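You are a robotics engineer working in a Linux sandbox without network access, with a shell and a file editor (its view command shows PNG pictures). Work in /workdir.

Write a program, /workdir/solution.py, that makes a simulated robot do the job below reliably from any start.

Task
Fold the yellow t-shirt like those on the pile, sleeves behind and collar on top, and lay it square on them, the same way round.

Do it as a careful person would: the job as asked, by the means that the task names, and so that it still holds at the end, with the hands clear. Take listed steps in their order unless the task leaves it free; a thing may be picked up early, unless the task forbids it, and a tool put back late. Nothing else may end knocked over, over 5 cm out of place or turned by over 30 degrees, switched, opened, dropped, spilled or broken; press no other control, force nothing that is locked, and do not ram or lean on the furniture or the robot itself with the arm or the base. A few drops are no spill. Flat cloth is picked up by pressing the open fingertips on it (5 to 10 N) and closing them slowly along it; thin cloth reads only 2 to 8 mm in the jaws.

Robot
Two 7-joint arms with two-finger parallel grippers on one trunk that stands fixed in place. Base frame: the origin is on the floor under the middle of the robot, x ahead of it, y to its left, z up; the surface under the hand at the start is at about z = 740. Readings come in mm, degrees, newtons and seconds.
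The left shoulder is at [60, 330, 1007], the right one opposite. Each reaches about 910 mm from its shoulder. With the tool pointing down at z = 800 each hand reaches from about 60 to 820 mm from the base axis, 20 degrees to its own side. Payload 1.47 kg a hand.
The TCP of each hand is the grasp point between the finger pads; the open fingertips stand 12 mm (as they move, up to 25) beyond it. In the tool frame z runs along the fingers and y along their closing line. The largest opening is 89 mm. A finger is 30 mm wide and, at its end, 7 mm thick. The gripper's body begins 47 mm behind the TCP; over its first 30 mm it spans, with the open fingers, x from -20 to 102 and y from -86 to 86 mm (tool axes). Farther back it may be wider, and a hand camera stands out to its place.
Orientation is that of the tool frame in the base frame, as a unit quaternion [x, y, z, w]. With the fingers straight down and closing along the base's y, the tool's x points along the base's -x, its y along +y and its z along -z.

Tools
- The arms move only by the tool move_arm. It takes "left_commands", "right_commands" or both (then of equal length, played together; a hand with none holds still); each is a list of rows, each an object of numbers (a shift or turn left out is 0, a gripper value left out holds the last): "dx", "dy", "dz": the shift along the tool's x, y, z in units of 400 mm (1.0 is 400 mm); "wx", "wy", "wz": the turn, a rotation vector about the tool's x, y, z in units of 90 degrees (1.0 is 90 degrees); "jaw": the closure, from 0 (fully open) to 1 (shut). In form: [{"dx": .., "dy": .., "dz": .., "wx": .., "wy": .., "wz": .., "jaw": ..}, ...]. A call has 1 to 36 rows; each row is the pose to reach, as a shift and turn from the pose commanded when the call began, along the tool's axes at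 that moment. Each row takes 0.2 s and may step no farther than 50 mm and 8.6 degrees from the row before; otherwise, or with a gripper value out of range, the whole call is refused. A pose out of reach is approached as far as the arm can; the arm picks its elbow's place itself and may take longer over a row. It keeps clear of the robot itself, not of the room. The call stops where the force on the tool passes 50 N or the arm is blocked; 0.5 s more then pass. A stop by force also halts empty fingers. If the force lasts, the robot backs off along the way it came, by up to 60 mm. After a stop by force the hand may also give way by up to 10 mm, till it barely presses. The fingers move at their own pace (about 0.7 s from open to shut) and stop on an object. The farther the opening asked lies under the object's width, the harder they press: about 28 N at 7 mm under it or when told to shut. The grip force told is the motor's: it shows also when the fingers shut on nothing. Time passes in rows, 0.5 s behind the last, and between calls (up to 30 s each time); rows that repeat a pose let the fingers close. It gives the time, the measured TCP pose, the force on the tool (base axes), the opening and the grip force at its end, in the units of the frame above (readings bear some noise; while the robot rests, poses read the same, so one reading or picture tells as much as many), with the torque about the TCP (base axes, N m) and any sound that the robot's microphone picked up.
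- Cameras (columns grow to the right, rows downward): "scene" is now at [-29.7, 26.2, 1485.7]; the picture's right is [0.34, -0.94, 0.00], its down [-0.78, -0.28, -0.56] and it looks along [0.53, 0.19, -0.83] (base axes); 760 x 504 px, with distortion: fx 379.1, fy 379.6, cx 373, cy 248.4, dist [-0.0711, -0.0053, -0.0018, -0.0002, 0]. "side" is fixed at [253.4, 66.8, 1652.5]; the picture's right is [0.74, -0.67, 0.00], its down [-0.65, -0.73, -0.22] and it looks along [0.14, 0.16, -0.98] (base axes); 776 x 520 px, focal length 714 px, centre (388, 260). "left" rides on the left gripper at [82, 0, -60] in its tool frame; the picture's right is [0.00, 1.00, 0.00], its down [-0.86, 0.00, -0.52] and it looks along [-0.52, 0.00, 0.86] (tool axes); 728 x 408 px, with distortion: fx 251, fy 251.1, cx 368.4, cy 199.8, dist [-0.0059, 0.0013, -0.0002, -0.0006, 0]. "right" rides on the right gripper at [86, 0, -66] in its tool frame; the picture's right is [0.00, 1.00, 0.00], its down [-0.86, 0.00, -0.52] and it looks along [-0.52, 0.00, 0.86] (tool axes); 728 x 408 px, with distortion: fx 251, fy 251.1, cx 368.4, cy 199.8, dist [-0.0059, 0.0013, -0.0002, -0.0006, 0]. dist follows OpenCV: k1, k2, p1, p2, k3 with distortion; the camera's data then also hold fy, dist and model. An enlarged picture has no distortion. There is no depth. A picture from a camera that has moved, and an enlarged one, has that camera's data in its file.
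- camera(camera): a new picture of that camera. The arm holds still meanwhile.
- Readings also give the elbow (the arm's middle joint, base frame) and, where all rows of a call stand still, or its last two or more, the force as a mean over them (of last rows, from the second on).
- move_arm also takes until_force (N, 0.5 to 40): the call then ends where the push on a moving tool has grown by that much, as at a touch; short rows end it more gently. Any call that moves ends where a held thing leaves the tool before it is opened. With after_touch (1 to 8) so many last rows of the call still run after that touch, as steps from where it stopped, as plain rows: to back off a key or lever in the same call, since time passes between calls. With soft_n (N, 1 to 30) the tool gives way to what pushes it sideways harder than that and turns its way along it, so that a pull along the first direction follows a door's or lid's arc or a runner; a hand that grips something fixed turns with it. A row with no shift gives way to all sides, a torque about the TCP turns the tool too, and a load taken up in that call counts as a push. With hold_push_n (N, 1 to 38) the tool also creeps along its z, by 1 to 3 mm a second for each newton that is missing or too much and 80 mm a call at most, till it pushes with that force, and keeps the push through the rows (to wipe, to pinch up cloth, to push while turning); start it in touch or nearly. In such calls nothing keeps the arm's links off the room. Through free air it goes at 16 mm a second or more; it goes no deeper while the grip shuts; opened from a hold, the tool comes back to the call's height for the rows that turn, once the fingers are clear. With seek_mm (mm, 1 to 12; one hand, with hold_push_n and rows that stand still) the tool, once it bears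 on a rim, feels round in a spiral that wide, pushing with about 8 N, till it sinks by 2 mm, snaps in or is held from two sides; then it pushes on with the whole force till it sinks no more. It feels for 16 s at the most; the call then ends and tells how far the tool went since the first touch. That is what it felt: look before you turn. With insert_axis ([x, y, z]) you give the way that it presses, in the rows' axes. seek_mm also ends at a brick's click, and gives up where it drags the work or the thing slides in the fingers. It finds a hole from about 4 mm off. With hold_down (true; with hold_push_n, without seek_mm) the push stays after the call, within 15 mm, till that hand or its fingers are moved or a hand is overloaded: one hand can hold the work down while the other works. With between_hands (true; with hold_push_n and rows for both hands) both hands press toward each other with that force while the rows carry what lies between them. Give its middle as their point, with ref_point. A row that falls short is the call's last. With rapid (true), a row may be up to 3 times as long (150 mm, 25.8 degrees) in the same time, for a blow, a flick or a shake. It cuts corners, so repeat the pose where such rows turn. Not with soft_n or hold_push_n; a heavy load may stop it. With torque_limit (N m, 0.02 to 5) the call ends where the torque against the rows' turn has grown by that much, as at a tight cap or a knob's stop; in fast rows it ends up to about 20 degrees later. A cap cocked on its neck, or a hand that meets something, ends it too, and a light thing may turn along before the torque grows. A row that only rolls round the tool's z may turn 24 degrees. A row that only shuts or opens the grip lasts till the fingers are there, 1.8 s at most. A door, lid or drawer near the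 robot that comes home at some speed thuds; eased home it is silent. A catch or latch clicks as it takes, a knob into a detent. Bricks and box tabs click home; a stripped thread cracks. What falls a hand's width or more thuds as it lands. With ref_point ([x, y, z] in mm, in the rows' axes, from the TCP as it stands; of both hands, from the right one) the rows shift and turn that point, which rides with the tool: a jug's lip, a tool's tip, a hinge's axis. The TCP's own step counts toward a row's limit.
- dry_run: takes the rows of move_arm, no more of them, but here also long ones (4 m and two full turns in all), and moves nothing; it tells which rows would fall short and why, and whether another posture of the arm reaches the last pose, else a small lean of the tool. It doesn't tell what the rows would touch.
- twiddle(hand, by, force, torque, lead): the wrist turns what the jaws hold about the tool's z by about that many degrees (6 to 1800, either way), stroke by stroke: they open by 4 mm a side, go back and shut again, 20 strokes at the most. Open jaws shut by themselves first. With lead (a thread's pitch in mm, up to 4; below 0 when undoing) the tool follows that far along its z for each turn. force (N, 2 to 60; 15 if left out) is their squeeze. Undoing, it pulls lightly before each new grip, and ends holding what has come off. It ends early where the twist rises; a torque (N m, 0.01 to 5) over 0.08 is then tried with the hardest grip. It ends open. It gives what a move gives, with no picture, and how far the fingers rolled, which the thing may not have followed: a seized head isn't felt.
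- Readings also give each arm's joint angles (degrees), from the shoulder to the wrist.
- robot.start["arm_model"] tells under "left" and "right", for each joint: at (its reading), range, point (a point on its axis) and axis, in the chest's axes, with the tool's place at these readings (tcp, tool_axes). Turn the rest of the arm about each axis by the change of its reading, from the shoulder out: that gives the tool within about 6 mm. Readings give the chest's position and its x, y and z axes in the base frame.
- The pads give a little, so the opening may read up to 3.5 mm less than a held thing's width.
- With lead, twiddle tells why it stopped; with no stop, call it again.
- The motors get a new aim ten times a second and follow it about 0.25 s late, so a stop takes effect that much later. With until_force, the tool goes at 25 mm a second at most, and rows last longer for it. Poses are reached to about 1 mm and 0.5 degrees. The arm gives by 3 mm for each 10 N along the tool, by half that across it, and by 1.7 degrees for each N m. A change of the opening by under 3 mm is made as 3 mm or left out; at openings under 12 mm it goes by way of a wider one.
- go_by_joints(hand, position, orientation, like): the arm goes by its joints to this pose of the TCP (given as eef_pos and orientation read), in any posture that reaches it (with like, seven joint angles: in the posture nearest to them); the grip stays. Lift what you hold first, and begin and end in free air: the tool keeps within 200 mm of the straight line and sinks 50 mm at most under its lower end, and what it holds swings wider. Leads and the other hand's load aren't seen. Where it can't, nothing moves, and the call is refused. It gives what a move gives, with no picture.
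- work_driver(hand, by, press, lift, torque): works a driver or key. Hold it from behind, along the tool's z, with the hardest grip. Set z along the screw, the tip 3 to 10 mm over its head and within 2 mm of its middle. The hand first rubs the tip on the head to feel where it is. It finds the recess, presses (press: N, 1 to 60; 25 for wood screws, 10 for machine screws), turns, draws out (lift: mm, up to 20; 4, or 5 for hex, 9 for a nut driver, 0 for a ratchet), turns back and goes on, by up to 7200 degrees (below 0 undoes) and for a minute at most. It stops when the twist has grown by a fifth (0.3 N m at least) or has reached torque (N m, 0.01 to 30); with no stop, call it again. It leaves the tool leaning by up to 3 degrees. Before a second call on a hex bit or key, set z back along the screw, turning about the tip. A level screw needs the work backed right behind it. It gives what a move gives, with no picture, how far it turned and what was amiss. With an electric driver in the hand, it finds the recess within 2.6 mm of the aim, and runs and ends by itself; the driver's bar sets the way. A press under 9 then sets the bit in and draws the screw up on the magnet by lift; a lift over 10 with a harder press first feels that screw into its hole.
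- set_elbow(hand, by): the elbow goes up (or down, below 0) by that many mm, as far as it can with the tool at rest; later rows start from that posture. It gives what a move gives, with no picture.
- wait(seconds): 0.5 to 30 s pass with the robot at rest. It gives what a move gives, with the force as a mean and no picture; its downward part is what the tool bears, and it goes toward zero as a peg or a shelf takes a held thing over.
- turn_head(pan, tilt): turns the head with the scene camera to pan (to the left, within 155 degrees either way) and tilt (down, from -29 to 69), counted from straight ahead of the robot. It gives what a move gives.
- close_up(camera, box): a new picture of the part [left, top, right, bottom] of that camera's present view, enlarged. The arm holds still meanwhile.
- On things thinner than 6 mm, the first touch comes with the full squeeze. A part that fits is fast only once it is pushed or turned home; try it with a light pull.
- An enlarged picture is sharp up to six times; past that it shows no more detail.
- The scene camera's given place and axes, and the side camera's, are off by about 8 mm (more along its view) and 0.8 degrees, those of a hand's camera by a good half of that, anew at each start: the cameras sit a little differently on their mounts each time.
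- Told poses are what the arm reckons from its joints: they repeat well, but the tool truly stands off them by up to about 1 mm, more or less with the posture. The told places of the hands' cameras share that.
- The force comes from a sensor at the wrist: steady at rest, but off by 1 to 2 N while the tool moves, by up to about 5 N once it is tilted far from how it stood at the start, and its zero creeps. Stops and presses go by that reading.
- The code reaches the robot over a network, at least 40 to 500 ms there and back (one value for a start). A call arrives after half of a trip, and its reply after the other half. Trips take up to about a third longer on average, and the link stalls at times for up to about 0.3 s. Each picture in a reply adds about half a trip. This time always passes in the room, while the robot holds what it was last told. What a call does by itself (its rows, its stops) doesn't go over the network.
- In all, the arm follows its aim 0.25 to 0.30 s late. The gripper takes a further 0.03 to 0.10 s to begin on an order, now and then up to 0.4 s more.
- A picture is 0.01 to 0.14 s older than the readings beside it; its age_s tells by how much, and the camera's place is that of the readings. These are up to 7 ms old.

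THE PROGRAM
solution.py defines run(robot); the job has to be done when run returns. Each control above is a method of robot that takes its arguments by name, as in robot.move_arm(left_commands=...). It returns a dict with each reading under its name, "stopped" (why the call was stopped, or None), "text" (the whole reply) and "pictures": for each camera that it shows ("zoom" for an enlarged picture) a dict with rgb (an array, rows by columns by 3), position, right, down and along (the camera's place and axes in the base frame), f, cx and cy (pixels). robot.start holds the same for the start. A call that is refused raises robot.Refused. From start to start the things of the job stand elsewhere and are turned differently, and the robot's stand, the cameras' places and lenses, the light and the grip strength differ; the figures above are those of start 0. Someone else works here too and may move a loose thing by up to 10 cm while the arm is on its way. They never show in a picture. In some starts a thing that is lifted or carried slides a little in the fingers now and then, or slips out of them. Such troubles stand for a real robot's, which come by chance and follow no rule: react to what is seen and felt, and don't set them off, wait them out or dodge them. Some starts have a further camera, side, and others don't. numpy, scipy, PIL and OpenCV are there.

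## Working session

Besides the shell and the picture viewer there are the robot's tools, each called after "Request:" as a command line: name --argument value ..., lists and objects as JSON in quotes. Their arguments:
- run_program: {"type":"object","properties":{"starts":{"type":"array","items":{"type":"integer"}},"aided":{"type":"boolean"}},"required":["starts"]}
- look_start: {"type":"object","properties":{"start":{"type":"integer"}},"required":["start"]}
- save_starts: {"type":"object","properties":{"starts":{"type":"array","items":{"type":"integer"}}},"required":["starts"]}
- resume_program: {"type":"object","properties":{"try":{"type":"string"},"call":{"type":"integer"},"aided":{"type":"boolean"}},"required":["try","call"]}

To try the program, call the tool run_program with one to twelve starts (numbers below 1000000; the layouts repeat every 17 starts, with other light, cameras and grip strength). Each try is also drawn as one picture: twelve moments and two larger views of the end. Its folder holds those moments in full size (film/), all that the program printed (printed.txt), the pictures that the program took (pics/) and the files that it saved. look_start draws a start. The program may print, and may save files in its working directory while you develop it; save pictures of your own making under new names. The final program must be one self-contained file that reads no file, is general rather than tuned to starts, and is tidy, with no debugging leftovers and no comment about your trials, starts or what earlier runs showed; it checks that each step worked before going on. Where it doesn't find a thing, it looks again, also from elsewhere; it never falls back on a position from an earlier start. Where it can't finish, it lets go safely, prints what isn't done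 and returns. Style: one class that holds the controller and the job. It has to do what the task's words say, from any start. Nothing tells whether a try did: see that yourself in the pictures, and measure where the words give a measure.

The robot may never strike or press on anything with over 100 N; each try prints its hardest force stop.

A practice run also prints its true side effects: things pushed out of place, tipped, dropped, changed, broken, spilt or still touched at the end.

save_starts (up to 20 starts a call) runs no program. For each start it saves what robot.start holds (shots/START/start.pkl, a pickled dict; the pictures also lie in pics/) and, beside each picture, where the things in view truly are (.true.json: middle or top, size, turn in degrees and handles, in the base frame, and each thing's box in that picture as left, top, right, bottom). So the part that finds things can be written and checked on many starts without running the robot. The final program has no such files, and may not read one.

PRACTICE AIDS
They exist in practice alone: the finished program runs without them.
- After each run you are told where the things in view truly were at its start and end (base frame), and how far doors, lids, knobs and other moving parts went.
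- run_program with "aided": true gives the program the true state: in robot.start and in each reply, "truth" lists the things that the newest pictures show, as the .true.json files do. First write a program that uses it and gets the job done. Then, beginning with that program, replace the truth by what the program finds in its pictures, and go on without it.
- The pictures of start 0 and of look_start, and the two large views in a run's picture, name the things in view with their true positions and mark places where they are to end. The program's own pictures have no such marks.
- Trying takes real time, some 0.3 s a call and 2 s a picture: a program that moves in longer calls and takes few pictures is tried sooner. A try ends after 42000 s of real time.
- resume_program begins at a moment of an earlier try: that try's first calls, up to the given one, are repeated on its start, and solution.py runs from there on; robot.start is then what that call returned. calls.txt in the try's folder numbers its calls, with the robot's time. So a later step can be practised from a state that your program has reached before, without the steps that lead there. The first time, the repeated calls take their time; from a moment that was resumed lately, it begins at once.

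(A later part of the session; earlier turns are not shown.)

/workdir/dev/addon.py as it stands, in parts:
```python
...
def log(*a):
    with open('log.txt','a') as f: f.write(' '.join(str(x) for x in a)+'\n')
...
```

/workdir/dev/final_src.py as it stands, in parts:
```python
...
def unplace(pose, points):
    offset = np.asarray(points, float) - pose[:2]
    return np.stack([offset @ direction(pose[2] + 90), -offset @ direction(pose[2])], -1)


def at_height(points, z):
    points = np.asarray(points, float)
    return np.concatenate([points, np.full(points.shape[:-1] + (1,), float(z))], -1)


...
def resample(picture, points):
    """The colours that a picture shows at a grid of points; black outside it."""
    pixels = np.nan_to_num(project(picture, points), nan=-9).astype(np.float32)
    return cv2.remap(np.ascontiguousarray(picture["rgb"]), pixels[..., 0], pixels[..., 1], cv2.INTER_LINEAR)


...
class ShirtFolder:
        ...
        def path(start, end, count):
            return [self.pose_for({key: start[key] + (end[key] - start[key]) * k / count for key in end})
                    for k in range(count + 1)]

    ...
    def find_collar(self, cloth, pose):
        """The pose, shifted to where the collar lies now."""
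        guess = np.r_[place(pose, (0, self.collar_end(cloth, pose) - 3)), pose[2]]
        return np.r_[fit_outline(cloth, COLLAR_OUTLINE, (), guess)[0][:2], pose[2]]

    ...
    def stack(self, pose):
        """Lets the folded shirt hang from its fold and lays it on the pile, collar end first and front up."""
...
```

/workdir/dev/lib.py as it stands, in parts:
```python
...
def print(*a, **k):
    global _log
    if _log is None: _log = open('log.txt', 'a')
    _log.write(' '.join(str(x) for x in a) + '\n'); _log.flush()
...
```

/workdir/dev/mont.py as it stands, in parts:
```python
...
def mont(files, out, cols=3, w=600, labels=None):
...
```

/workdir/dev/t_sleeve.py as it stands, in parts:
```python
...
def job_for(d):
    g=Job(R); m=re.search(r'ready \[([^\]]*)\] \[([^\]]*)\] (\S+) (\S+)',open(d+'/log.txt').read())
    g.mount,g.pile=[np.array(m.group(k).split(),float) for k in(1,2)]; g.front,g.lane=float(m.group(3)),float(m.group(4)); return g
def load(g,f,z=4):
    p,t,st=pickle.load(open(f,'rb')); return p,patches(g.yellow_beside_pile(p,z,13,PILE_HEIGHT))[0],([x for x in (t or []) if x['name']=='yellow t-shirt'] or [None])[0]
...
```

Request:
run_program --starts '[85,86,87,89,90,92,93,95,96,97,99,101]'

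```text
start 85: the program ran to its end; ended at 387 s after 171 calls; force stops 0; side effects: none; picture: runs/020_start85/film.png
truly, at the start (base frame, mm): yellow t-shirt middle [432.0, 152.0, 770.0], its own corners (two of the hem, then the upper outer ends) [[400.0, 146.0, 751.0], [424.0, 136.0, 741.0], [473.0, 57.0, 741.0], [430.0, 255.0, 742.0]], the middle of its top edge [481.0, 160.0, 742.0], 22% lying open; folded yellow t-shirt middle [392.0, 465.0, 771.0], turned -89.0 degrees; folded yellow t-shirt middle [402.0, 469.0, 750.0], turned -91.0 degrees
truly, at the end (base frame, mm): yellow t-shirt middle [379.0, 456.0, 793.0], its own corners (two of the hem, then the upper outer ends) [[468.0, 509.0, 783.0], [459.0, 374.0, 795.0], [417.0, 419.0, 788.0], [441.0, 429.0, 791.0]], the middle of its top edge [498.0, 466.0, 783.0], 32% lying open; folded yellow t-shirt middle [392.0, 465.0, 771.0], turned -89.0 degrees; folded yellow t-shirt middle [402.0, 469.0, 750.0], turned -91.0 degrees
At 172 s the work broke off: the collar is not in its place on top.
The shirt lies folded on the pile.

start 86: the program ran to its end; ended at 320 s after 140 calls; force stops 0; side effects: none; picture: runs/020_start86/film.png
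truly, at the start (base frame, mm): yellow t-shirt middle [574.0, -35.0, 770.0], its own corners (two of the hem, then the upper outer ends) [[542.0, -43.0, 751.0], [566.0, -52.0, 741.0], [617.0, -130.0, 741.0], [569.0, 67.0, 742.0]], the middle of its top edge [623.0, -26.0, 742.0], 22% lying open; folded yellow t-shirt middle [542.0, 216.0, 771.0], turned -89.0 degrees; folded yellow t-shirt middle [552.0, 220.0, 750.0], turned -91.0 degrees
truly, at the end (base frame, mm): yellow t-shirt middle [534.0, 216.0, 795.0], its own corners (two of the hem, then the upper outer ends) [[629.0, 253.0, 794.0], [625.0, 167.0, 784.0], [562.0, 230.0, 786.0], [591.0, 191.0, 800.0]], the middle of its top edge [651.0, 225.0, 783.0], 29% lying open; folded yellow t-shirt middle [542.0, 216.0, 771.0], turned -89.0 degrees; folded yellow t-shirt middle [552.0, 220.0, 750.0], turned -91.0 degrees
At 125 s the work broke off: the folded shirt is not of the pile's shape.
The shirt lies folded on the pile.

start 87: the program ran to its end; ended at 331 s after 141 calls; force stops 0; side effects: none; picture: runs/020_start87/film.png
truly, at the start (base frame, mm): yellow t-shirt middle [517.0, -100.0, 770.0], its own corners (two of the hem, then the upper outer ends) [[485.0, -109.0, 751.0], [509.0, -117.0, 741.0], [564.0, -193.0, 741.0], [506.0, 2.0, 742.0]], the middle of its top edge [564.0, -89.0, 742.0], 22% lying open; folded yellow t-shirt middle [442.0, 215.0, 771.0], turned -89.0 degrees; folded yellow t-shirt middle [452.0, 220.0, 750.0], turned -91.0 degrees
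truly, at the end (base frame, mm): yellow t-shirt middle [427.0, 213.0, 796.0], its own corners (two of the hem, then the upper outer ends) [[529.0, 262.0, 786.0], [514.0, 163.0, 789.0], [458.0, 247.0, 790.0], [415.0, 247.0, 793.0]], the middle of its top edge [542.0, 226.0, 783.0], 27% lying open; folded yellow t-shirt middle [442.0, 215.0, 771.0], turned -89.0 degrees; folded yellow t-shirt middle [452.0, 220.0, 750.0], turned -91.0 degrees
At 131 s the work broke off: the folded shirt is not of the pile's shape.
The shirt lies folded on the pile.

start 89: the program ran to its end; ended at 487 s after 230 calls; force stops 0; side effects: none; picture: runs/020_start89/film.png
truly, at the start (base frame, mm): yellow t-shirt middle [602.0, -45.0, 770.0], its own corners (two of the hem, then the upper outer ends) [[569.0, -47.0, 751.0], [591.0, -60.0, 741.0], [628.0, -146.0, 741.0], [615.0, 57.0, 742.0]], the middle of its top edge [651.0, -45.0, 742.0], 22% lying open; folded yellow t-shirt middle [492.0, 266.0, 771.0], turned -89.0 degrees; folded yellow t-shirt middle [502.0, 270.0, 750.0], turned -91.0 degrees
truly, at the end (base frame, mm): yellow t-shirt middle [471.0, 262.0, 794.0], its own corners (two of the hem, then the upper outer ends) [[580.0, 342.0, 790.0], [572.0, 229.0, 797.0], [455.0, 246.0, 786.0], [506.0, 238.0, 789.0]], the middle of its top edge [586.0, 271.0, 788.0], 29% lying open; folded yellow t-shirt middle [492.0, 266.0, 771.0], turned -89.0 degrees; folded yellow t-shirt middle [502.0, 270.0, 750.0], turned -91.0 degrees
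At 120 s the work broke off: the collar is not in its place on top.
At 335 s the work broke off: the shirt would not lie flat.
The shirt lies folded on the pile.

start 90: the program ran to its end; ended at 130 s after 64 calls; force stops 0; side effects: none; picture: runs/020_start90/film.png
truly, at the start (base frame, mm): yellow t-shirt middle [469.0, -100.0, 770.0], its own corners (two of the hem, then the upper outer ends) [[436.0, -100.0, 751.0], [457.0, -114.0, 741.0], [491.0, -202.0, 741.0], [486.0, 1.0, 742.0]], the middle of its top edge [518.0, -102.0, 742.0], 22% lying open; folded yellow t-shirt middle [442.0, 215.0, 771.0], turned -89.0 degrees; folded yellow t-shirt middle [452.0, 220.0, 750.0], turned -91.0 degrees
truly, at the end (base frame, mm): yellow t-shirt middle [426.0, 214.0, 796.0], its own corners (two of the hem, then the upper outer ends) [[516.0, 257.0, 794.0], [524.0, 151.0, 790.0], [451.0, 245.0, 798.0], [462.0, 188.0, 802.0]], the middle of its top edge [543.0, 219.0, 786.0], 28% lying open; folded yellow t-shirt middle [443.0, 218.0, 771.0], turned -89.0 degrees; folded yellow t-shirt middle [452.0, 221.0, 750.0], turned -92.0 degrees
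The shirt lies folded on the pile.

start 92: the program ran to its end; ended at 407 s after 174 calls; force stops 0; side effects: none; picture: runs/020_start92/film.png
truly, at the start (base frame, mm): yellow t-shirt middle [386.0, -69.0, 770.0], its own corners (two of the hem, then the upper outer ends) [[361.0, -91.0, 751.0], [387.0, -87.0, 741.0], [470.0, -129.0, 741.0], [329.0, 17.0, 742.0]], the middle of its top edge [423.0, -37.0, 742.0], 22% lying open; folded yellow t-shirt middle [392.0, 215.0, 771.0], turned -89.0 degrees; folded yellow t-shirt middle [402.0, 220.0, 750.0], turned -91.0 degrees
truly, at the end (base frame, mm): yellow t-shirt middle [375.0, 215.0, 796.0], its own corners (two of the hem, then the upper outer ends) [[460.0, 245.0, 799.0], [471.0, 161.0, 788.0], [386.0, 240.0, 796.0], [405.0, 264.0, 800.0]], the middle of its top edge [487.0, 230.0, 795.0], 27% lying open; folded yellow t-shirt middle [392.0, 215.0, 771.0], turned -89.0 degrees; folded yellow t-shirt middle [402.0, 220.0, 750.0], turned -91.0 degrees
At 136 s the work broke off: the folded shirt is not of the pile's shape.
The shirt lies folded on the pile.

start 93: the program ran to its end; ended at 640 s after 255 calls; force stops 0; side effects: none; picture: runs/020_start93/film.png
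truly, at the start (base frame, mm): yellow t-shirt middle [533.0, 65.0, 770.0], its own corners (two of the hem, then the upper outer ends) [[502.0, 56.0, 751.0], [526.0, 48.0, 741.0], [582.0, -27.0, 741.0], [522.0, 167.0, 742.0]], the middle of its top edge [581.0, 77.0, 742.0], 22% lying open; folded yellow t-shirt middle [442.0, 365.0, 771.0], turned -89.0 degrees; folded yellow t-shirt middle [452.0, 370.0, 750.0], turned -91.0 degrees
truly, at the end (base frame, mm): yellow t-shirt middle [424.0, 352.0, 794.0], its own corners (two of the hem, then the upper outer ends) [[535.0, 410.0, 787.0], [528.0, 282.0, 790.0], [473.0, 307.0, 806.0], [461.0, 349.0, 797.0]], the middle of its top edge [531.0, 365.0, 790.0], 29% lying open; folded yellow t-shirt middle [442.0, 366.0, 771.0], turned -89.0 degrees; folded yellow t-shirt middle [452.0, 370.0, 750.0], turned -91.0 degrees
At 187 s the work broke off: the collar is not in its place on top.
At 303 s the work broke off: the hem would not come to lie straight.
At 406 s the work broke off: the hem would not come to lie straight.
The shirt lies folded on the pile.

start 95: the program ran to its end; ended at 556 s after 323 calls; force stops 0; side effects: tee on the floor; picture: runs/020_start95/film.png
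truly, at the start (base frame, mm): yellow t-shirt middle [599.0, -4.0, 770.0], its own corners (two of the hem, then the upper outer ends) [[571.0, -22.0, 751.0], [597.0, -22.0, 741.0], [673.0, -76.0, 741.0], [556.0, 90.0, 742.0]], the middle of its top edge [640.0, 22.0, 742.0], 22% lying open; folded yellow t-shirt middle [592.0, 266.0, 771.0], turned -89.0 degrees; folded yellow t-shirt middle [602.0, 270.0, 750.0], turned -91.0 degrees
truly, at the end (base frame, mm): yellow t-shirt middle [378.0, -413.0, 10.0], its own corners (two of the hem, then the upper outer ends) [[317.0, -242.0, 2.0], [578.0, -275.0, 4.0], [476.0, -545.0, 1.0], [177.0, -392.0, 6.0]], the middle of its top edge [251.0, -459.0, 30.0], 56% lying open
At 122 s the work broke off: the shirt sticks out over the pile.
At 311 s the work broke off: the collar is not in its place on top.
At 339 s the work broke off: the loose shirt is not to be seen on the table.
At 361 s the work broke off: the loose shirt is not to be seen on the table.
At 384 s the work broke off: the loose shirt is not to be seen on the table.
At 408 s the work broke off: the loose shirt is not to be seen on the table.
At 431 s the work broke off: the loose shirt is not to be seen on the table.
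At 456 s the work broke off: the loose shirt is not to be seen on the table.
At 481 s the work broke off: the loose shirt is not to be seen on the table.
At 505 s the work broke off: the loose shirt is not to be seen on the table.
At 529 s the work broke off: the loose shirt is not to be seen on the table.
At 554 s the work broke off: the loose shirt is not to be seen on the table.
Not done: the shirt is not folded and laid on the pile.

start 96: the program ran to its end; ended at 627 s after 278 calls; force stops 0; side effects: none; picture: runs/020_start96/film.png
truly, at the start (base frame, mm): yellow t-shirt middle [589.0, -5.0, 770.0], its own corners (two of the hem, then the upper outer ends) [[556.0, -9.0, 751.0], [579.0, -20.0, 741.0], [623.0, -103.0, 741.0], [593.0, 98.0, 742.0]], the middle of its top edge [638.0, 0.0, 742.0], 22% lying open; folded yellow t-shirt middle [592.0, 266.0, 771.0], turned -89.0 degrees; folded yellow t-shirt middle [602.0, 270.0, 750.0], turned -91.0 degrees
truly, at the end (base frame, mm): yellow t-shirt middle [583.0, 265.0, 795.0], its own corners (two of the hem, then the upper outer ends) [[698.0, 310.0, 792.0], [696.0, 215.0, 793.0], [606.0, 306.0, 793.0], [629.0, 247.0, 803.0]], the middle of its top edge [688.0, 268.0, 794.0], 27% lying open; folded yellow t-shirt middle [592.0, 273.0, 771.0], turned -89.0 degrees; folded yellow t-shirt middle [602.0, 276.0, 750.0], turned -92.0 degrees
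At 120 s the work broke off: the folded shirt is not of the pile's shape.
At 131 s the work broke off: the shirt did not come along.
At 262 s the work broke off: the shirt sticks out over the pile.
At 446 s the work broke off: the collar is not in its place on top.
The shirt lies folded on the pile.

start 97: the program ran to its end; ended at 150 s after 71 calls; force stops 0; side effects: none; picture: runs/020_start97/film.png
truly, at the start (base frame, mm): yellow t-shirt middle [477.0, 24.0, 770.0], its own corners (two of the hem, then the upper outer ends) [[448.0, 7.0, 751.0], [474.0, 6.0, 741.0], [548.0, -51.0, 741.0], [438.0, 119.0, 742.0]], the middle of its top edge [519.0, 48.0, 742.0], 22% lying open; folded yellow t-shirt middle [492.0, 266.0, 771.0], turned -89.0 degrees; folded yellow t-shirt middle [502.0, 270.0, 750.0], turned -91.0 degrees
truly, at the end (base frame, mm): yellow t-shirt middle [479.0, 265.0, 796.0], its own corners (two of the hem, then the upper outer ends) [[575.0, 290.0, 792.0], [581.0, 207.0, 790.0], [450.0, 246.0, 786.0], [491.0, 248.0, 800.0]], the middle of its top edge [592.0, 260.0, 787.0], 27% lying open; folded yellow t-shirt middle [492.0, 266.0, 771.0], turned -89.0 degrees; folded yellow t-shirt middle [502.0, 270.0, 750.0], turned -91.0 degrees
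The shirt lies folded on the pile.

start 99: the program ran to its end; ended at 347 s after 152 calls; force stops 0; side effects: none; picture: runs/020_start99/film.png
truly, at the start (base frame, mm): yellow t-shirt middle [392.0, -28.0, 770.0], its own corners (two of the hem, then the upper outer ends) [[360.0, -38.0, 751.0], [384.0, -45.0, 741.0], [441.0, -119.0, 741.0], [379.0, 74.0, 742.0]], the middle of its top edge [439.0, -16.0, 742.0], 22% lying open; folded yellow t-shirt middle [392.0, 265.0, 771.0], turned -89.0 degrees; folded yellow t-shirt middle [402.0, 270.0, 750.0], turned -91.0 degrees
truly, at the end (base frame, mm): yellow t-shirt middle [377.0, 261.0, 794.0], its own corners (two of the hem, then the upper outer ends) [[464.0, 307.0, 804.0], [476.0, 218.0, 791.0], [405.0, 281.0, 792.0], [422.0, 240.0, 794.0]], the middle of its top edge [483.0, 278.0, 786.0], 29% lying open; folded yellow t-shirt middle [392.0, 265.0, 771.0], turned -89.0 degrees; folded yellow t-shirt middle [402.0, 270.0, 750.0], turned -91.0 degrees
At 127 s the work broke off: the folded shirt is not of the pile's shape.
The shirt lies folded on the pile.

start 101: the program ran to its end; ended at 614 s after 267 calls; force stops 0; side effects: none; picture: runs/020_start101/film.png
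truly, at the start (base frame, mm): yellow t-shirt middle [582.0, -29.0, 770.0], its own corners (two of the hem, then the upper outer ends) [[549.0, -31.0, 751.0], [572.0, -44.0, 741.0], [610.0, -129.0, 741.0], [592.0, 73.0, 742.0]], the middle of its top edge [631.0, -28.0, 742.0], 22% lying open; folded yellow t-shirt middle [592.0, 265.0, 771.0], turned -89.0 degrees; folded yellow t-shirt middle [602.0, 269.0, 750.0], turned -91.0 degrees
truly, at the end (base frame, mm): yellow t-shirt middle [584.0, 253.0, 793.0], its own corners (two of the hem, then the upper outer ends) [[679.0, 282.0, 797.0], [674.0, 151.0, 750.0], [633.0, 204.0, 797.0], [647.0, 301.0, 804.0]], the middle of its top edge [702.0, 268.0, 783.0], 31% lying open; folded yellow t-shirt middle [592.0, 265.0, 771.0], turned -89.0 degrees; folded yellow t-shirt middle [602.0, 269.0, 750.0], turned -91.0 degrees
At 38 s the work broke off: the shirt slipped out of the fingers.
At 190 s the work broke off: the shirt sticks out over the pile.
At 293 s the work broke off: the hem would not come to lie straight.
At 453 s the work broke off: the shirt would not lie flat.
At 464 s the work broke off: the shirt did not come along.
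The shirt lies folded on the pile; not done: the shirt sticks out over the pile.
```

```bash
cd /workdir; cat > dev/summ.py <<'E'
import sys,glob,re
for d in [x for p in sys.argv[1:] for x in sorted(glob.glob(p),key=lambda f:int(f.split('start')[1]))]:
    L=open(d+'/log.txt').read().split('\n'); out=[]
    for l in L:
        l=l.strip()
        if l.startswith('VAR'): out.append(re.sub(r"[{}' ]|until.*",'',l[3:]))
        elif re.match('TROUBLE',l): out.append('T:'+l[8:40]+'\n    ')
        elif re.match('length|overhang|NOT THERE|Traceback|check',l): out.append(re.sub(r'\s+',' ',l).replace('NOT THERE','NT').replace('overhang','oh').replace('check ','').replace('length','L').replace('.','')[:50])
        elif 'STOP' in l and 'as much as was asked' not in l: out.append('STOP '+l.split()[1]+' '+l.split('STOP')[1][16:62])
        elif l.startswith('flat ['): out.append('fl '+re.search(r'\] (\S+)',l).group(1)+' '+'/'.join(re.findall(r": (\d+)",l)))
        elif l.startswith('neckline [') : out.append('swap')
    print(d.split('start')[-1],' | '.join(out))
E
python3 dev/summ.py 'runs/020_*'
```

```text
85 swap | fl 0.99 189/234 | fl 0.85 191/242 | L 208 [-89 107] aside 13 | oh 0 0 | neck [-20 -2] | T:the collar is not in its place o
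     | fl 0.84 232/199 | fl 0.88 237/228 | NT pinch | NT pinch | NT pinch | L 218 [-104 101] aside 22 | oh 76 0 | neck [-16 -2] | oh 292 0
86 fl 0.93 235/185 | fl 0.93 238/213 | L 204 [-104 114] aside 11 | T:the folded shirt is not of the p
     | fl 0.96 176/235 | fl 0.99 188/239 | L 208 [-92 91] aside 2 | oh 0 0 | neck [ -2 -13] | oh 0 0
87 fl 0.8 185/186 | fl 0.85 193/220 | L 202 [-94 111] aside 24 | T:the folded shirt is not of the p
     | fl 0.85 182/229 | fl 0.94 195/238 | NT pinch | NT turn_over | L 206 [-97 84] aside 19 | oh 0 0 | neck [4 1] | oh 0 0
89 fl 0.93 229/234 | L 205 [-97 98] aside 21 | oh 0 0 | neck [20 10] | T:the collar is not in its place o
     | swap | fl 0.94 233/210 | fl 0.75 238/218 | fl 0.75 202/216 | fl 0.75 212/219 | fl 0.76 204/216 | fl 0.74 208/217 | T:the shirt would not lie flat
     | fl 0.78 230/238 | NT turn_over | NT turn_over | NT fold_side | NT fold_side | NT pinch | NT pinch | L 212 [-103 103] aside 9 | oh 0 0 | neck [10 10] | oh 0 0
90 fl 0.86 225/222 | L 212 [-93 90] aside 5 | oh 0 0 | neck [-6 8] | oh 0 0
92 fl 0.91 230/199 | fl 0.96 233/223 | L 199 [-97 101] aside 28 | T:the folded shirt is not of the p
     | fl 0.75 186/154 | fl 0.78 191/149 | fl 0.99 194/234 | fl 0.74 202/237 | fl 0.75 200/236 | fl 0.76 201/237 | L 209 [-94 85] aside 10 | oh 0 0 | neck [14 2] | oh 0 0
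93 fl 0.82 198/181 | fl 0.75 221/229 | fl 0.91 188/235 | fl 0.78 194/243 | L 205 [-81 99] aside 14 | oh 0 0 | neck [-24 2] | T:the collar is not in its place o
     | T:the hem would not come to lie st
     | T:the hem would not come to lie st
     | swap | fl 1.0 227/183 | fl 0.97 239/195 | NT pinch | NT fold_side | NT pinch | NT fold_side | L 210 [-95 110] aside 21 | oh 0 0 | neck [ 4 12] | oh 264 0
95 fl 0.91 232/234 | L 197 [-106 104] aside 13 | oh 388 0 | T:the shirt sticks out over the pi
     | fl 0.6 204/146 | fl 0.75 229/204 | fl 0.99 236/211 | NT pinch | L 201 [-105 79] aside 2 | oh 0 0 | neck [-20 11] | T:the collar is not in its place o
     | STOP draw_out 12 (left hand): the held thing left the tool;  | NT draw_out | T:the loose shirt is not to be see
     | T:the loose shirt is not to be see
     | T:the loose shirt is not to be see
     | T:the loose shirt is not to be see
     | T:the loose shirt is not to be see
     | T:the loose shirt is not to be see
     | T:the loose shirt is not to be see
     | T:the loose shirt is not to be see
     | T:the loose shirt is not to be see
     | T:the loose shirt is not to be see
    
96 fl 0.91 234/183 | fl 0.85 236/235 | L 223 [-103 109] aside -21 | T:the folded shirt is not of the p
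     | STOP draw_out 9 (left hand): the held thing left the tool; t | NT draw_out | T:the shirt did not come along
     | fl 0.88 182/231 | fl 0.96 192/244 | L 211 [-92 98] aside 22 | oh 224 0 | T:the shirt sticks out over the pi
     | swap | fl 0.95 181/202 | fl 0.78 188/205 | L 206 [-107 87] aside 17 | oh 132 0 | neck [22 12] | T:the collar is not in its place o
     | STOP draw_out 10 (left hand): the held thing left the tool;  | NT draw_out | fl 0.96 204/233 | fl 0.97 211/243 | L 203 [-96 79] aside 17 | oh 0 0 | neck [-4 3] | oh 0 0
97 fl 0.9 201/203 | fl 0.86 224/213 | L 205 [-87 93] aside -15 | oh 0 0 | neck [-10 -3] | oh 0 0
99 fl 0.84 217/164 | fl 0.93 221/182 | L 208 [-96 114] aside 28 | T:the folded shirt is not of the p
     | fl 0.72 158/164 | fl 0.84 193/173 | NT hang_and_lay | fl 0.8 222/233 | L 208 [-99 92] aside 21 | oh 0 0 | neck [6 3] | oh 0 0
101 STOP hang_and_lay 5 (right hand): the held thing left the tool;  | NT hang_and_lay | T:the shirt slipped out of the fin
     | fl 0.9 202/201 | fl 0.93 213/209 | L 209 [-83 115] aside 14 | oh 1052 0 | T:the shirt sticks out over the pi
     | T:the hem would not come to lie st
     | fl 0.56 140/196 | swap | fl 0.68 184/149 | fl 0.68 197/180 | fl 0.74 169/180 | fl 0.71 185/197 | T:the shirt would not lie flat
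     | T:the shirt did not come along
     | fl 0.66 176/194 | fl 0.9 188/206 | L 212 [-95 100] aside 16 | oh 548 0 | neck [ 12 -11] | oh 0 0
```

```bash
cd /workdir; python3 - <<'E'
import sys,glob,re,os; sys.path.insert(0,'/workdir/dev')
from t_sleeve import *
ims=[];ls=[]
for d in sorted(glob.glob('runs/020_*'),key=lambda f:int(f.split('start')[1])):
    g=job_for(d)
    for f in sorted(glob.glob(d+'/v*half.pkl')):
        p,c,t=load(g,f,14); m=c.points.mean(0)
        grid=np.stack(np.meshgrid(m[0]+150-np.arange(300.),m[1]+150-np.arange(300.),indexing='ij'),-1)
        ims.append(resample(p,at_height(grid,754))[:,:,::-1].copy()); ls.append(d[14:]+' '+os.path.basename(f)[:3])
mont(ims,'dev/view/m.png',7,280,ls)
E
```

```text
(no output)
```

View /workdir/dev/view/m.png

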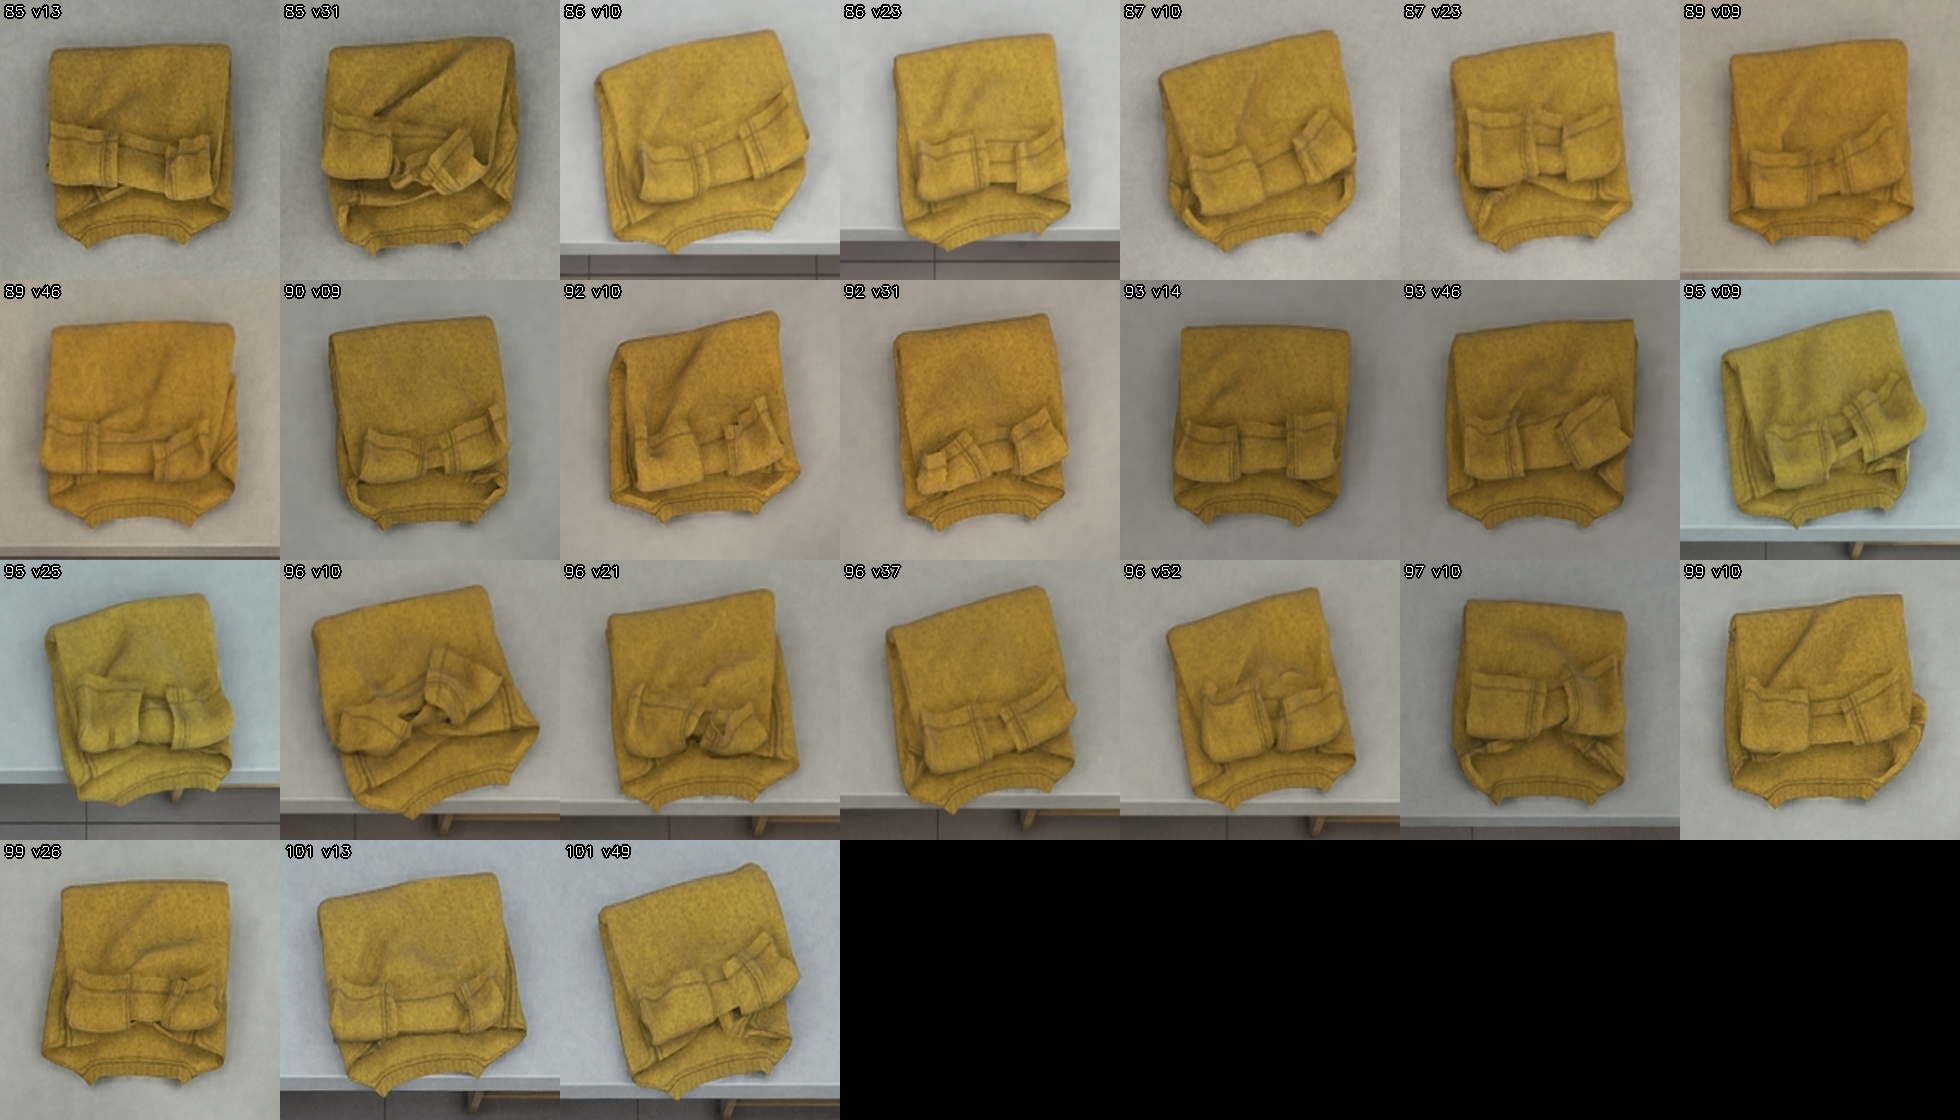

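```bash
cd /workdir; cat > dev/strips.py <<'E'
import sys,glob,re,os; sys.path.insert(0,'/workdir/dev')
from t_sleeve import *
def attempts(d):
    """(pose, flat file, sides files, half file) for each attempt that got to the half fold"""
    pose=None; files={}; out=[]
    for l in open(d+'/log.txt'):
        m=re.match(r'   view (\d+) (\w+)',l)
        if m:
            f=d+f'/v{int(m.group(1)):02d}_{m.group(2)}.pkl'
            if m.group(2)=='flat': files=dict(flat=f,sides=[])
            elif m.group(2)=='sides': files['sides'].append(f)
            elif m.group(2)=='half' and 'half' not in files: files['half']=f; files['pose']=pose; out.append(files)
            elif m.group(2)in('placed','over','hang'): files[m.group(2)]=f
        m=re.match(r'   flat \[([^\]]*)\]',l)
        if m: pose=np.array(m.group(1).split(),float)
    return out
if __name__=='__main__':
  for pat in sys.argv[1:]:
    rows=[]
    for d in sorted(glob.glob(pat),key=lambda f:int(f.split('start')[1])):
        g=job_for(d)
        for A in attempts(d):
            pose=A['pose']; p,c,t=load(g,A['sides'][-1],6); a,dn=unplace(pose,c.points).T; a=-a
            E=[np.percentile(a[(dn>lo)&(dn<hi)],[.3,99.7]) for lo,hi in((40,120),(200,260),(385,425))]
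            n=-unplace(pose,g.find_collar(c,pose)[:2])[0]; he=[np.percentile(dn[abs(a-s)<12],99.5) for s in(55,-55)]
            p2,c2,t2=load(g,A['half'],14); a2,d2=unplace(pose,c2.points).T; a2=-a2
            mid=np.percentile(a2[d2>d2.max()-50],[.5,99.5]).mean(); fe=[np.percentile(d2[abs(a2-mid-s)<12],99.5) for s in(65,-65)]
            rows.append([pose[2]-180,n]+[e.mean() for e in E]+[np.ptp(e) for e in E]+[he[0]-he[1],mid,fe[0]-fe[1]])
            print(d.split('start')[1].rjust(3),os.path.basename(A['half'])[:3],' '.join(f'{v:5.0f}' for v in rows[-1]))
    print('mean   ',' '.join(f'{v:5.0f}' for v in np.mean(rows,0))); print('sd     ',' '.join(f'{v:5.0f}' for v in np.std(rows,0)))
  print('        head  collar mids x3 | widths x3 | hem l-r | fold mid, l-r')
E
python3 dev/strips.py 'runs/019_*' 'runs/020_*'
```

```text
 68 v18     2    -6     4     3     1   177   168   157     4     0    -4
 69 v14    10   -15    -7    -6    -4   182   173   158     3    -8    -7
 70 v20     6    15    17     7    -1   171   161   153    11     2     5
 71 v12     6    -5     2     2    15   189   172   161   -20     2    -3
 72 v12     0    -3     1     0     5   198   176   158   -14     3    -4
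 74 v13     3     2     8     5    13   193   165   143    -7     7    -5
 75 v13     5    -3     1     4     9   183   173   156   -11     3    -1
 78 v12    18     3    11     6    15   190   172   156   -27     7     3
 79 v13     7     4    -0     3     9   196   175   154   -10     3     1
 81 v15    10    13    19    16    30   176   161   143    64    20    -8
 82 v13     3   -19    -8    -1    12   188   169   151   -20     1   -11
 84 v12    15     5    14     9     2   200   174   153     2     2    -7
mean        7    -1     5     4     9   187   170   154    -2     4    -3
sd          5    10     8     5     9     9     5     5    23     6     5
 85 v13    -2    -7   -15    -9     1   188   186   171    -8    -6   -10
 85 v31    -1     3     0    -1    23   198   191   161    -8     2   -10
 86 v10    11    -9    -7    -6   -10   217   186   172     1    -7    -5
 86 v23     8    -6     1    -2    -1   180   164   152    -4    -5    -2
 87 v10    11    -5    -8    -7    -7   199   179   164    13   -13    -7
 87 v23     8    10     5     4     9   176   165   156    -7     3    -4
 89 v09     3     6    -0    -1     2   196   183   164    10    -4    -7
 89 v46    -1    -7    -7    -2    13   201   190   182    -6    -1    -6
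 90 v09     7     9     1     1    -1   178   170   152     2    -0     2
 92 v10     6    -0    -4    -4    -0   203   171   146    -1    -7   -12
 92 v31     8    10     7     4    -0   172   162   153     6     0     1
 93 v14    -4    -2    -7    -6    -5   180   173   165     4    -8    -7
 93 v46     2     1    -1    -8    -3   194   194   166    12   -11    -5
 95 v09    14    -3     9     2    -8   191   173   159    12    -3    -4
 95 v25    14     7    13     7     7   179   162   148   -21     7     2
 96 v10    13   -20   -10     6    21   210   183   155    19     4     3
 96 v21     6    10    -4    -3     5   191   173   144   -10    -2    -9
 96 v37    14     5    13     4     0   187   173   162     7     3    -6
 96 v52    13     4     8     4     3   180   165   144    -5     4    -7
 97 v10    -1    -7    -4    -4    -5   182   168   160     0    -6     8
 99 v10     2     3   -11    -1    -0   213   182   169    -6    -3   -13
 99 v26    -2    -1     3    -2    -2   193   174   158    -2    -3   -10
101 v13     8   -13   -20   -12    -4   197   187   176    -5   -15    -5
101 v49    14     1     6     7    -2   178   166   161    14    -4    -5
mean        6    -0    -1    -1     1   191   176   160     1    -3    -5
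sd          6     8     8     5     8    12    10    10     9     5     5
        head  collar mids x3 | widths x3 | hem l-r | fold mid, l-r
```

```bash
cd /workdir; cat > dev/placed2.py <<'E'
import sys,glob,re,os; sys.path.insert(0,'/workdir/dev')
from t_sleeve import *
def show(f,g,z=795,h=150,k=1.2):
    p,t,st=pickle.load(open(f,'rb')); c=g.pile[:2]-[105,0]
    grid=np.stack(np.meshgrid(c[0]+h-np.arange(2*h*k)/k,c[1]+h-np.arange(2*h*k)/k,indexing='ij'),-1)
    im=resample(p,at_height(grid,z))[:,:,::-1].copy(); px=lambda P:(int((c[1]+h-P[1])*k),int((c[0]+h-P[0])*k))
    cv2.rectangle(im,px((c[0]+110,c[1]+94)),px((c[0]-114,c[1]-94)),(255,0,0),1); return im
if __name__=='__main__':
    ims=[];ls=[]
    for pat in sys.argv[3:]:
        for f in sorted(glob.glob(pat),key=lambda f:(int(f.split('start')[1].split('/')[0]),f)):
            d=os.path.dirname(f); g=job_for(d); ims.append(show(f,g)); ls.append(d.split('start')[1]+' '+os.path.basename(f)[:3])
    mont(ims,'dev/view/m.png',int(sys.argv[1]),int(sys.argv[2]),ls)
E
python3 dev/placed2.py 7 285 'runs/020_*/v*placed.pkl'
```

```text
(no output)
```

View /workdir/dev/view/m.png

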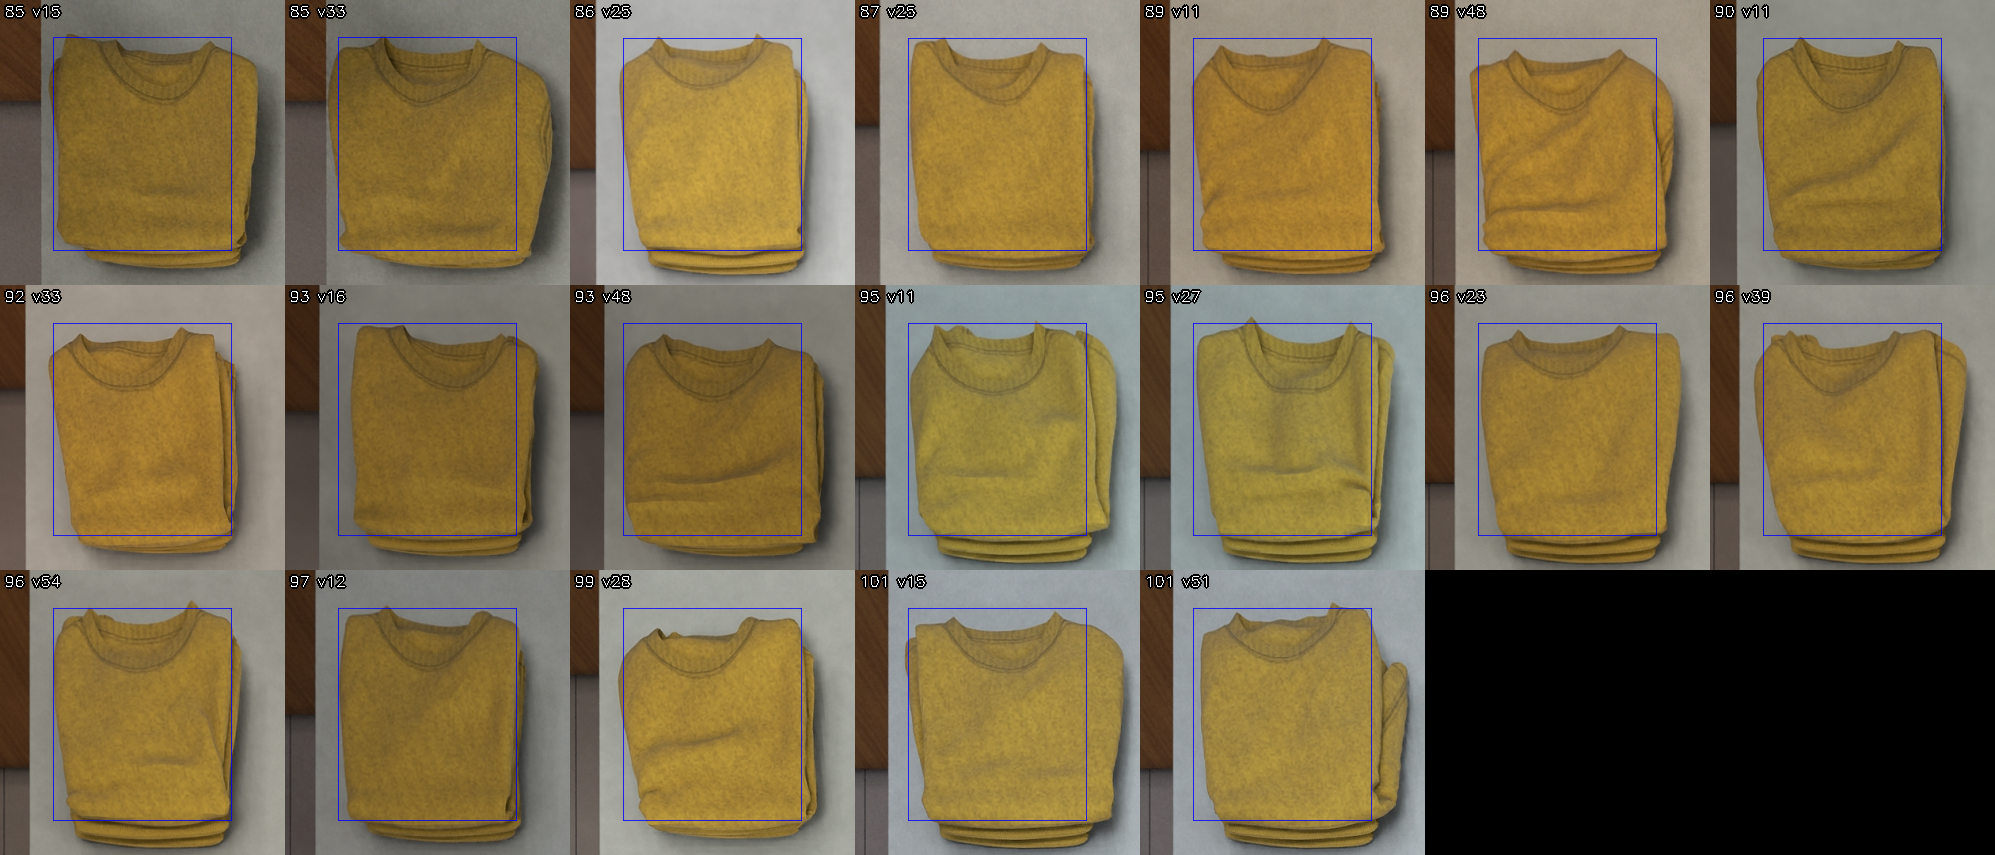

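```bash
cd /workdir; grep -E "view|TROUBLE" runs/020_start93/log.txt | awk '{printf "%s %s; ", $2, $3}'; echo; grep -E "view|TROUBLE" runs/020_start101/log.txt | awk '{printf "%s %s; ", $2, $3}'; echo; python3 - <<'E'
import sys,glob,re,os; sys.path.insert(0,'/workdir/dev')
from t_sleeve import *
ims=[];ls=[]
for d,ks in(('runs/020_start93',range(18,34)),('runs/020_start101',range(16,32))):
    g=job_for(d)
    for k in ks:
        f=glob.glob(d+f'/v{k:02d}_*.pkl')[0]; p,t,st=pickle.load(open(f,'rb'))
        grid=np.stack(np.meshgrid(g.front+600-np.arange(330)*2.,250-np.arange(400)*2.,indexing='ij'),-1)
        ims.append(resample(p,at_height(grid,744))[:,:,::-1].copy()); ls.append(d[14:]+' '+os.path.basename(f)[:-4])
mont(ims,'dev/view/m.png',6,330,ls)
E
```

```text
1 heap; 2 rope; 3 laid; 4 laid; 5 neck; 6 flat; 7 flat; 8 laid; 9 neck; 10 flat; 11 flat; 12 sides; 13 sides; 14 half; 15 pile; 16 placed; 17 neck; the collar; 18 heap; 19 rope; 20 laid; 21 laid; 22 laid; 23 laid; the hem; 24 heap; 25 rope; 26 laid; 27 laid; 28 laid; 29 laid; the hem; 30 heap; 31 rope; 32 laid; 33 laid; 34 laid; 35 neck; 36 swap_hands; 37 laid; 38 neck; 39 flat; 40 flat; 41 sides; 42 sides; 43 sides; 44 sides; 45 sides; 46 half; 47 pile; 48 placed; 49 neck; 50 over; 
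1 heap; 2 rope; the shirt; 3 heap; 4 rope; 5 laid; 6 laid; 7 laid; 8 neck; 9 flat; 10 flat; 11 sides; 12 sides; 13 half; 14 pile; 15 placed; the shirt; 16 heap; 17 rope; 18 laid; 19 laid; 20 laid; 21 laid; the hem; 22 heap; 23 rope; 24 laid; 25 laid; 26 flat; 27 laid; 28 neck; 29 swap_hands; 30 laid; 31 neck; 32 flat; 33 flat; 34 laid; 35 neck; 36 flat; 37 flat; the shirt; 38 heap; the shirt; 39 heap; 40 rope; 41 laid; 42 laid; 43 laid; 44 neck; 45 flat; 46 flat; 47 sides; 48 sides; 49 half; 50 pile; 51 placed; 52 neck; 53 over; 
```

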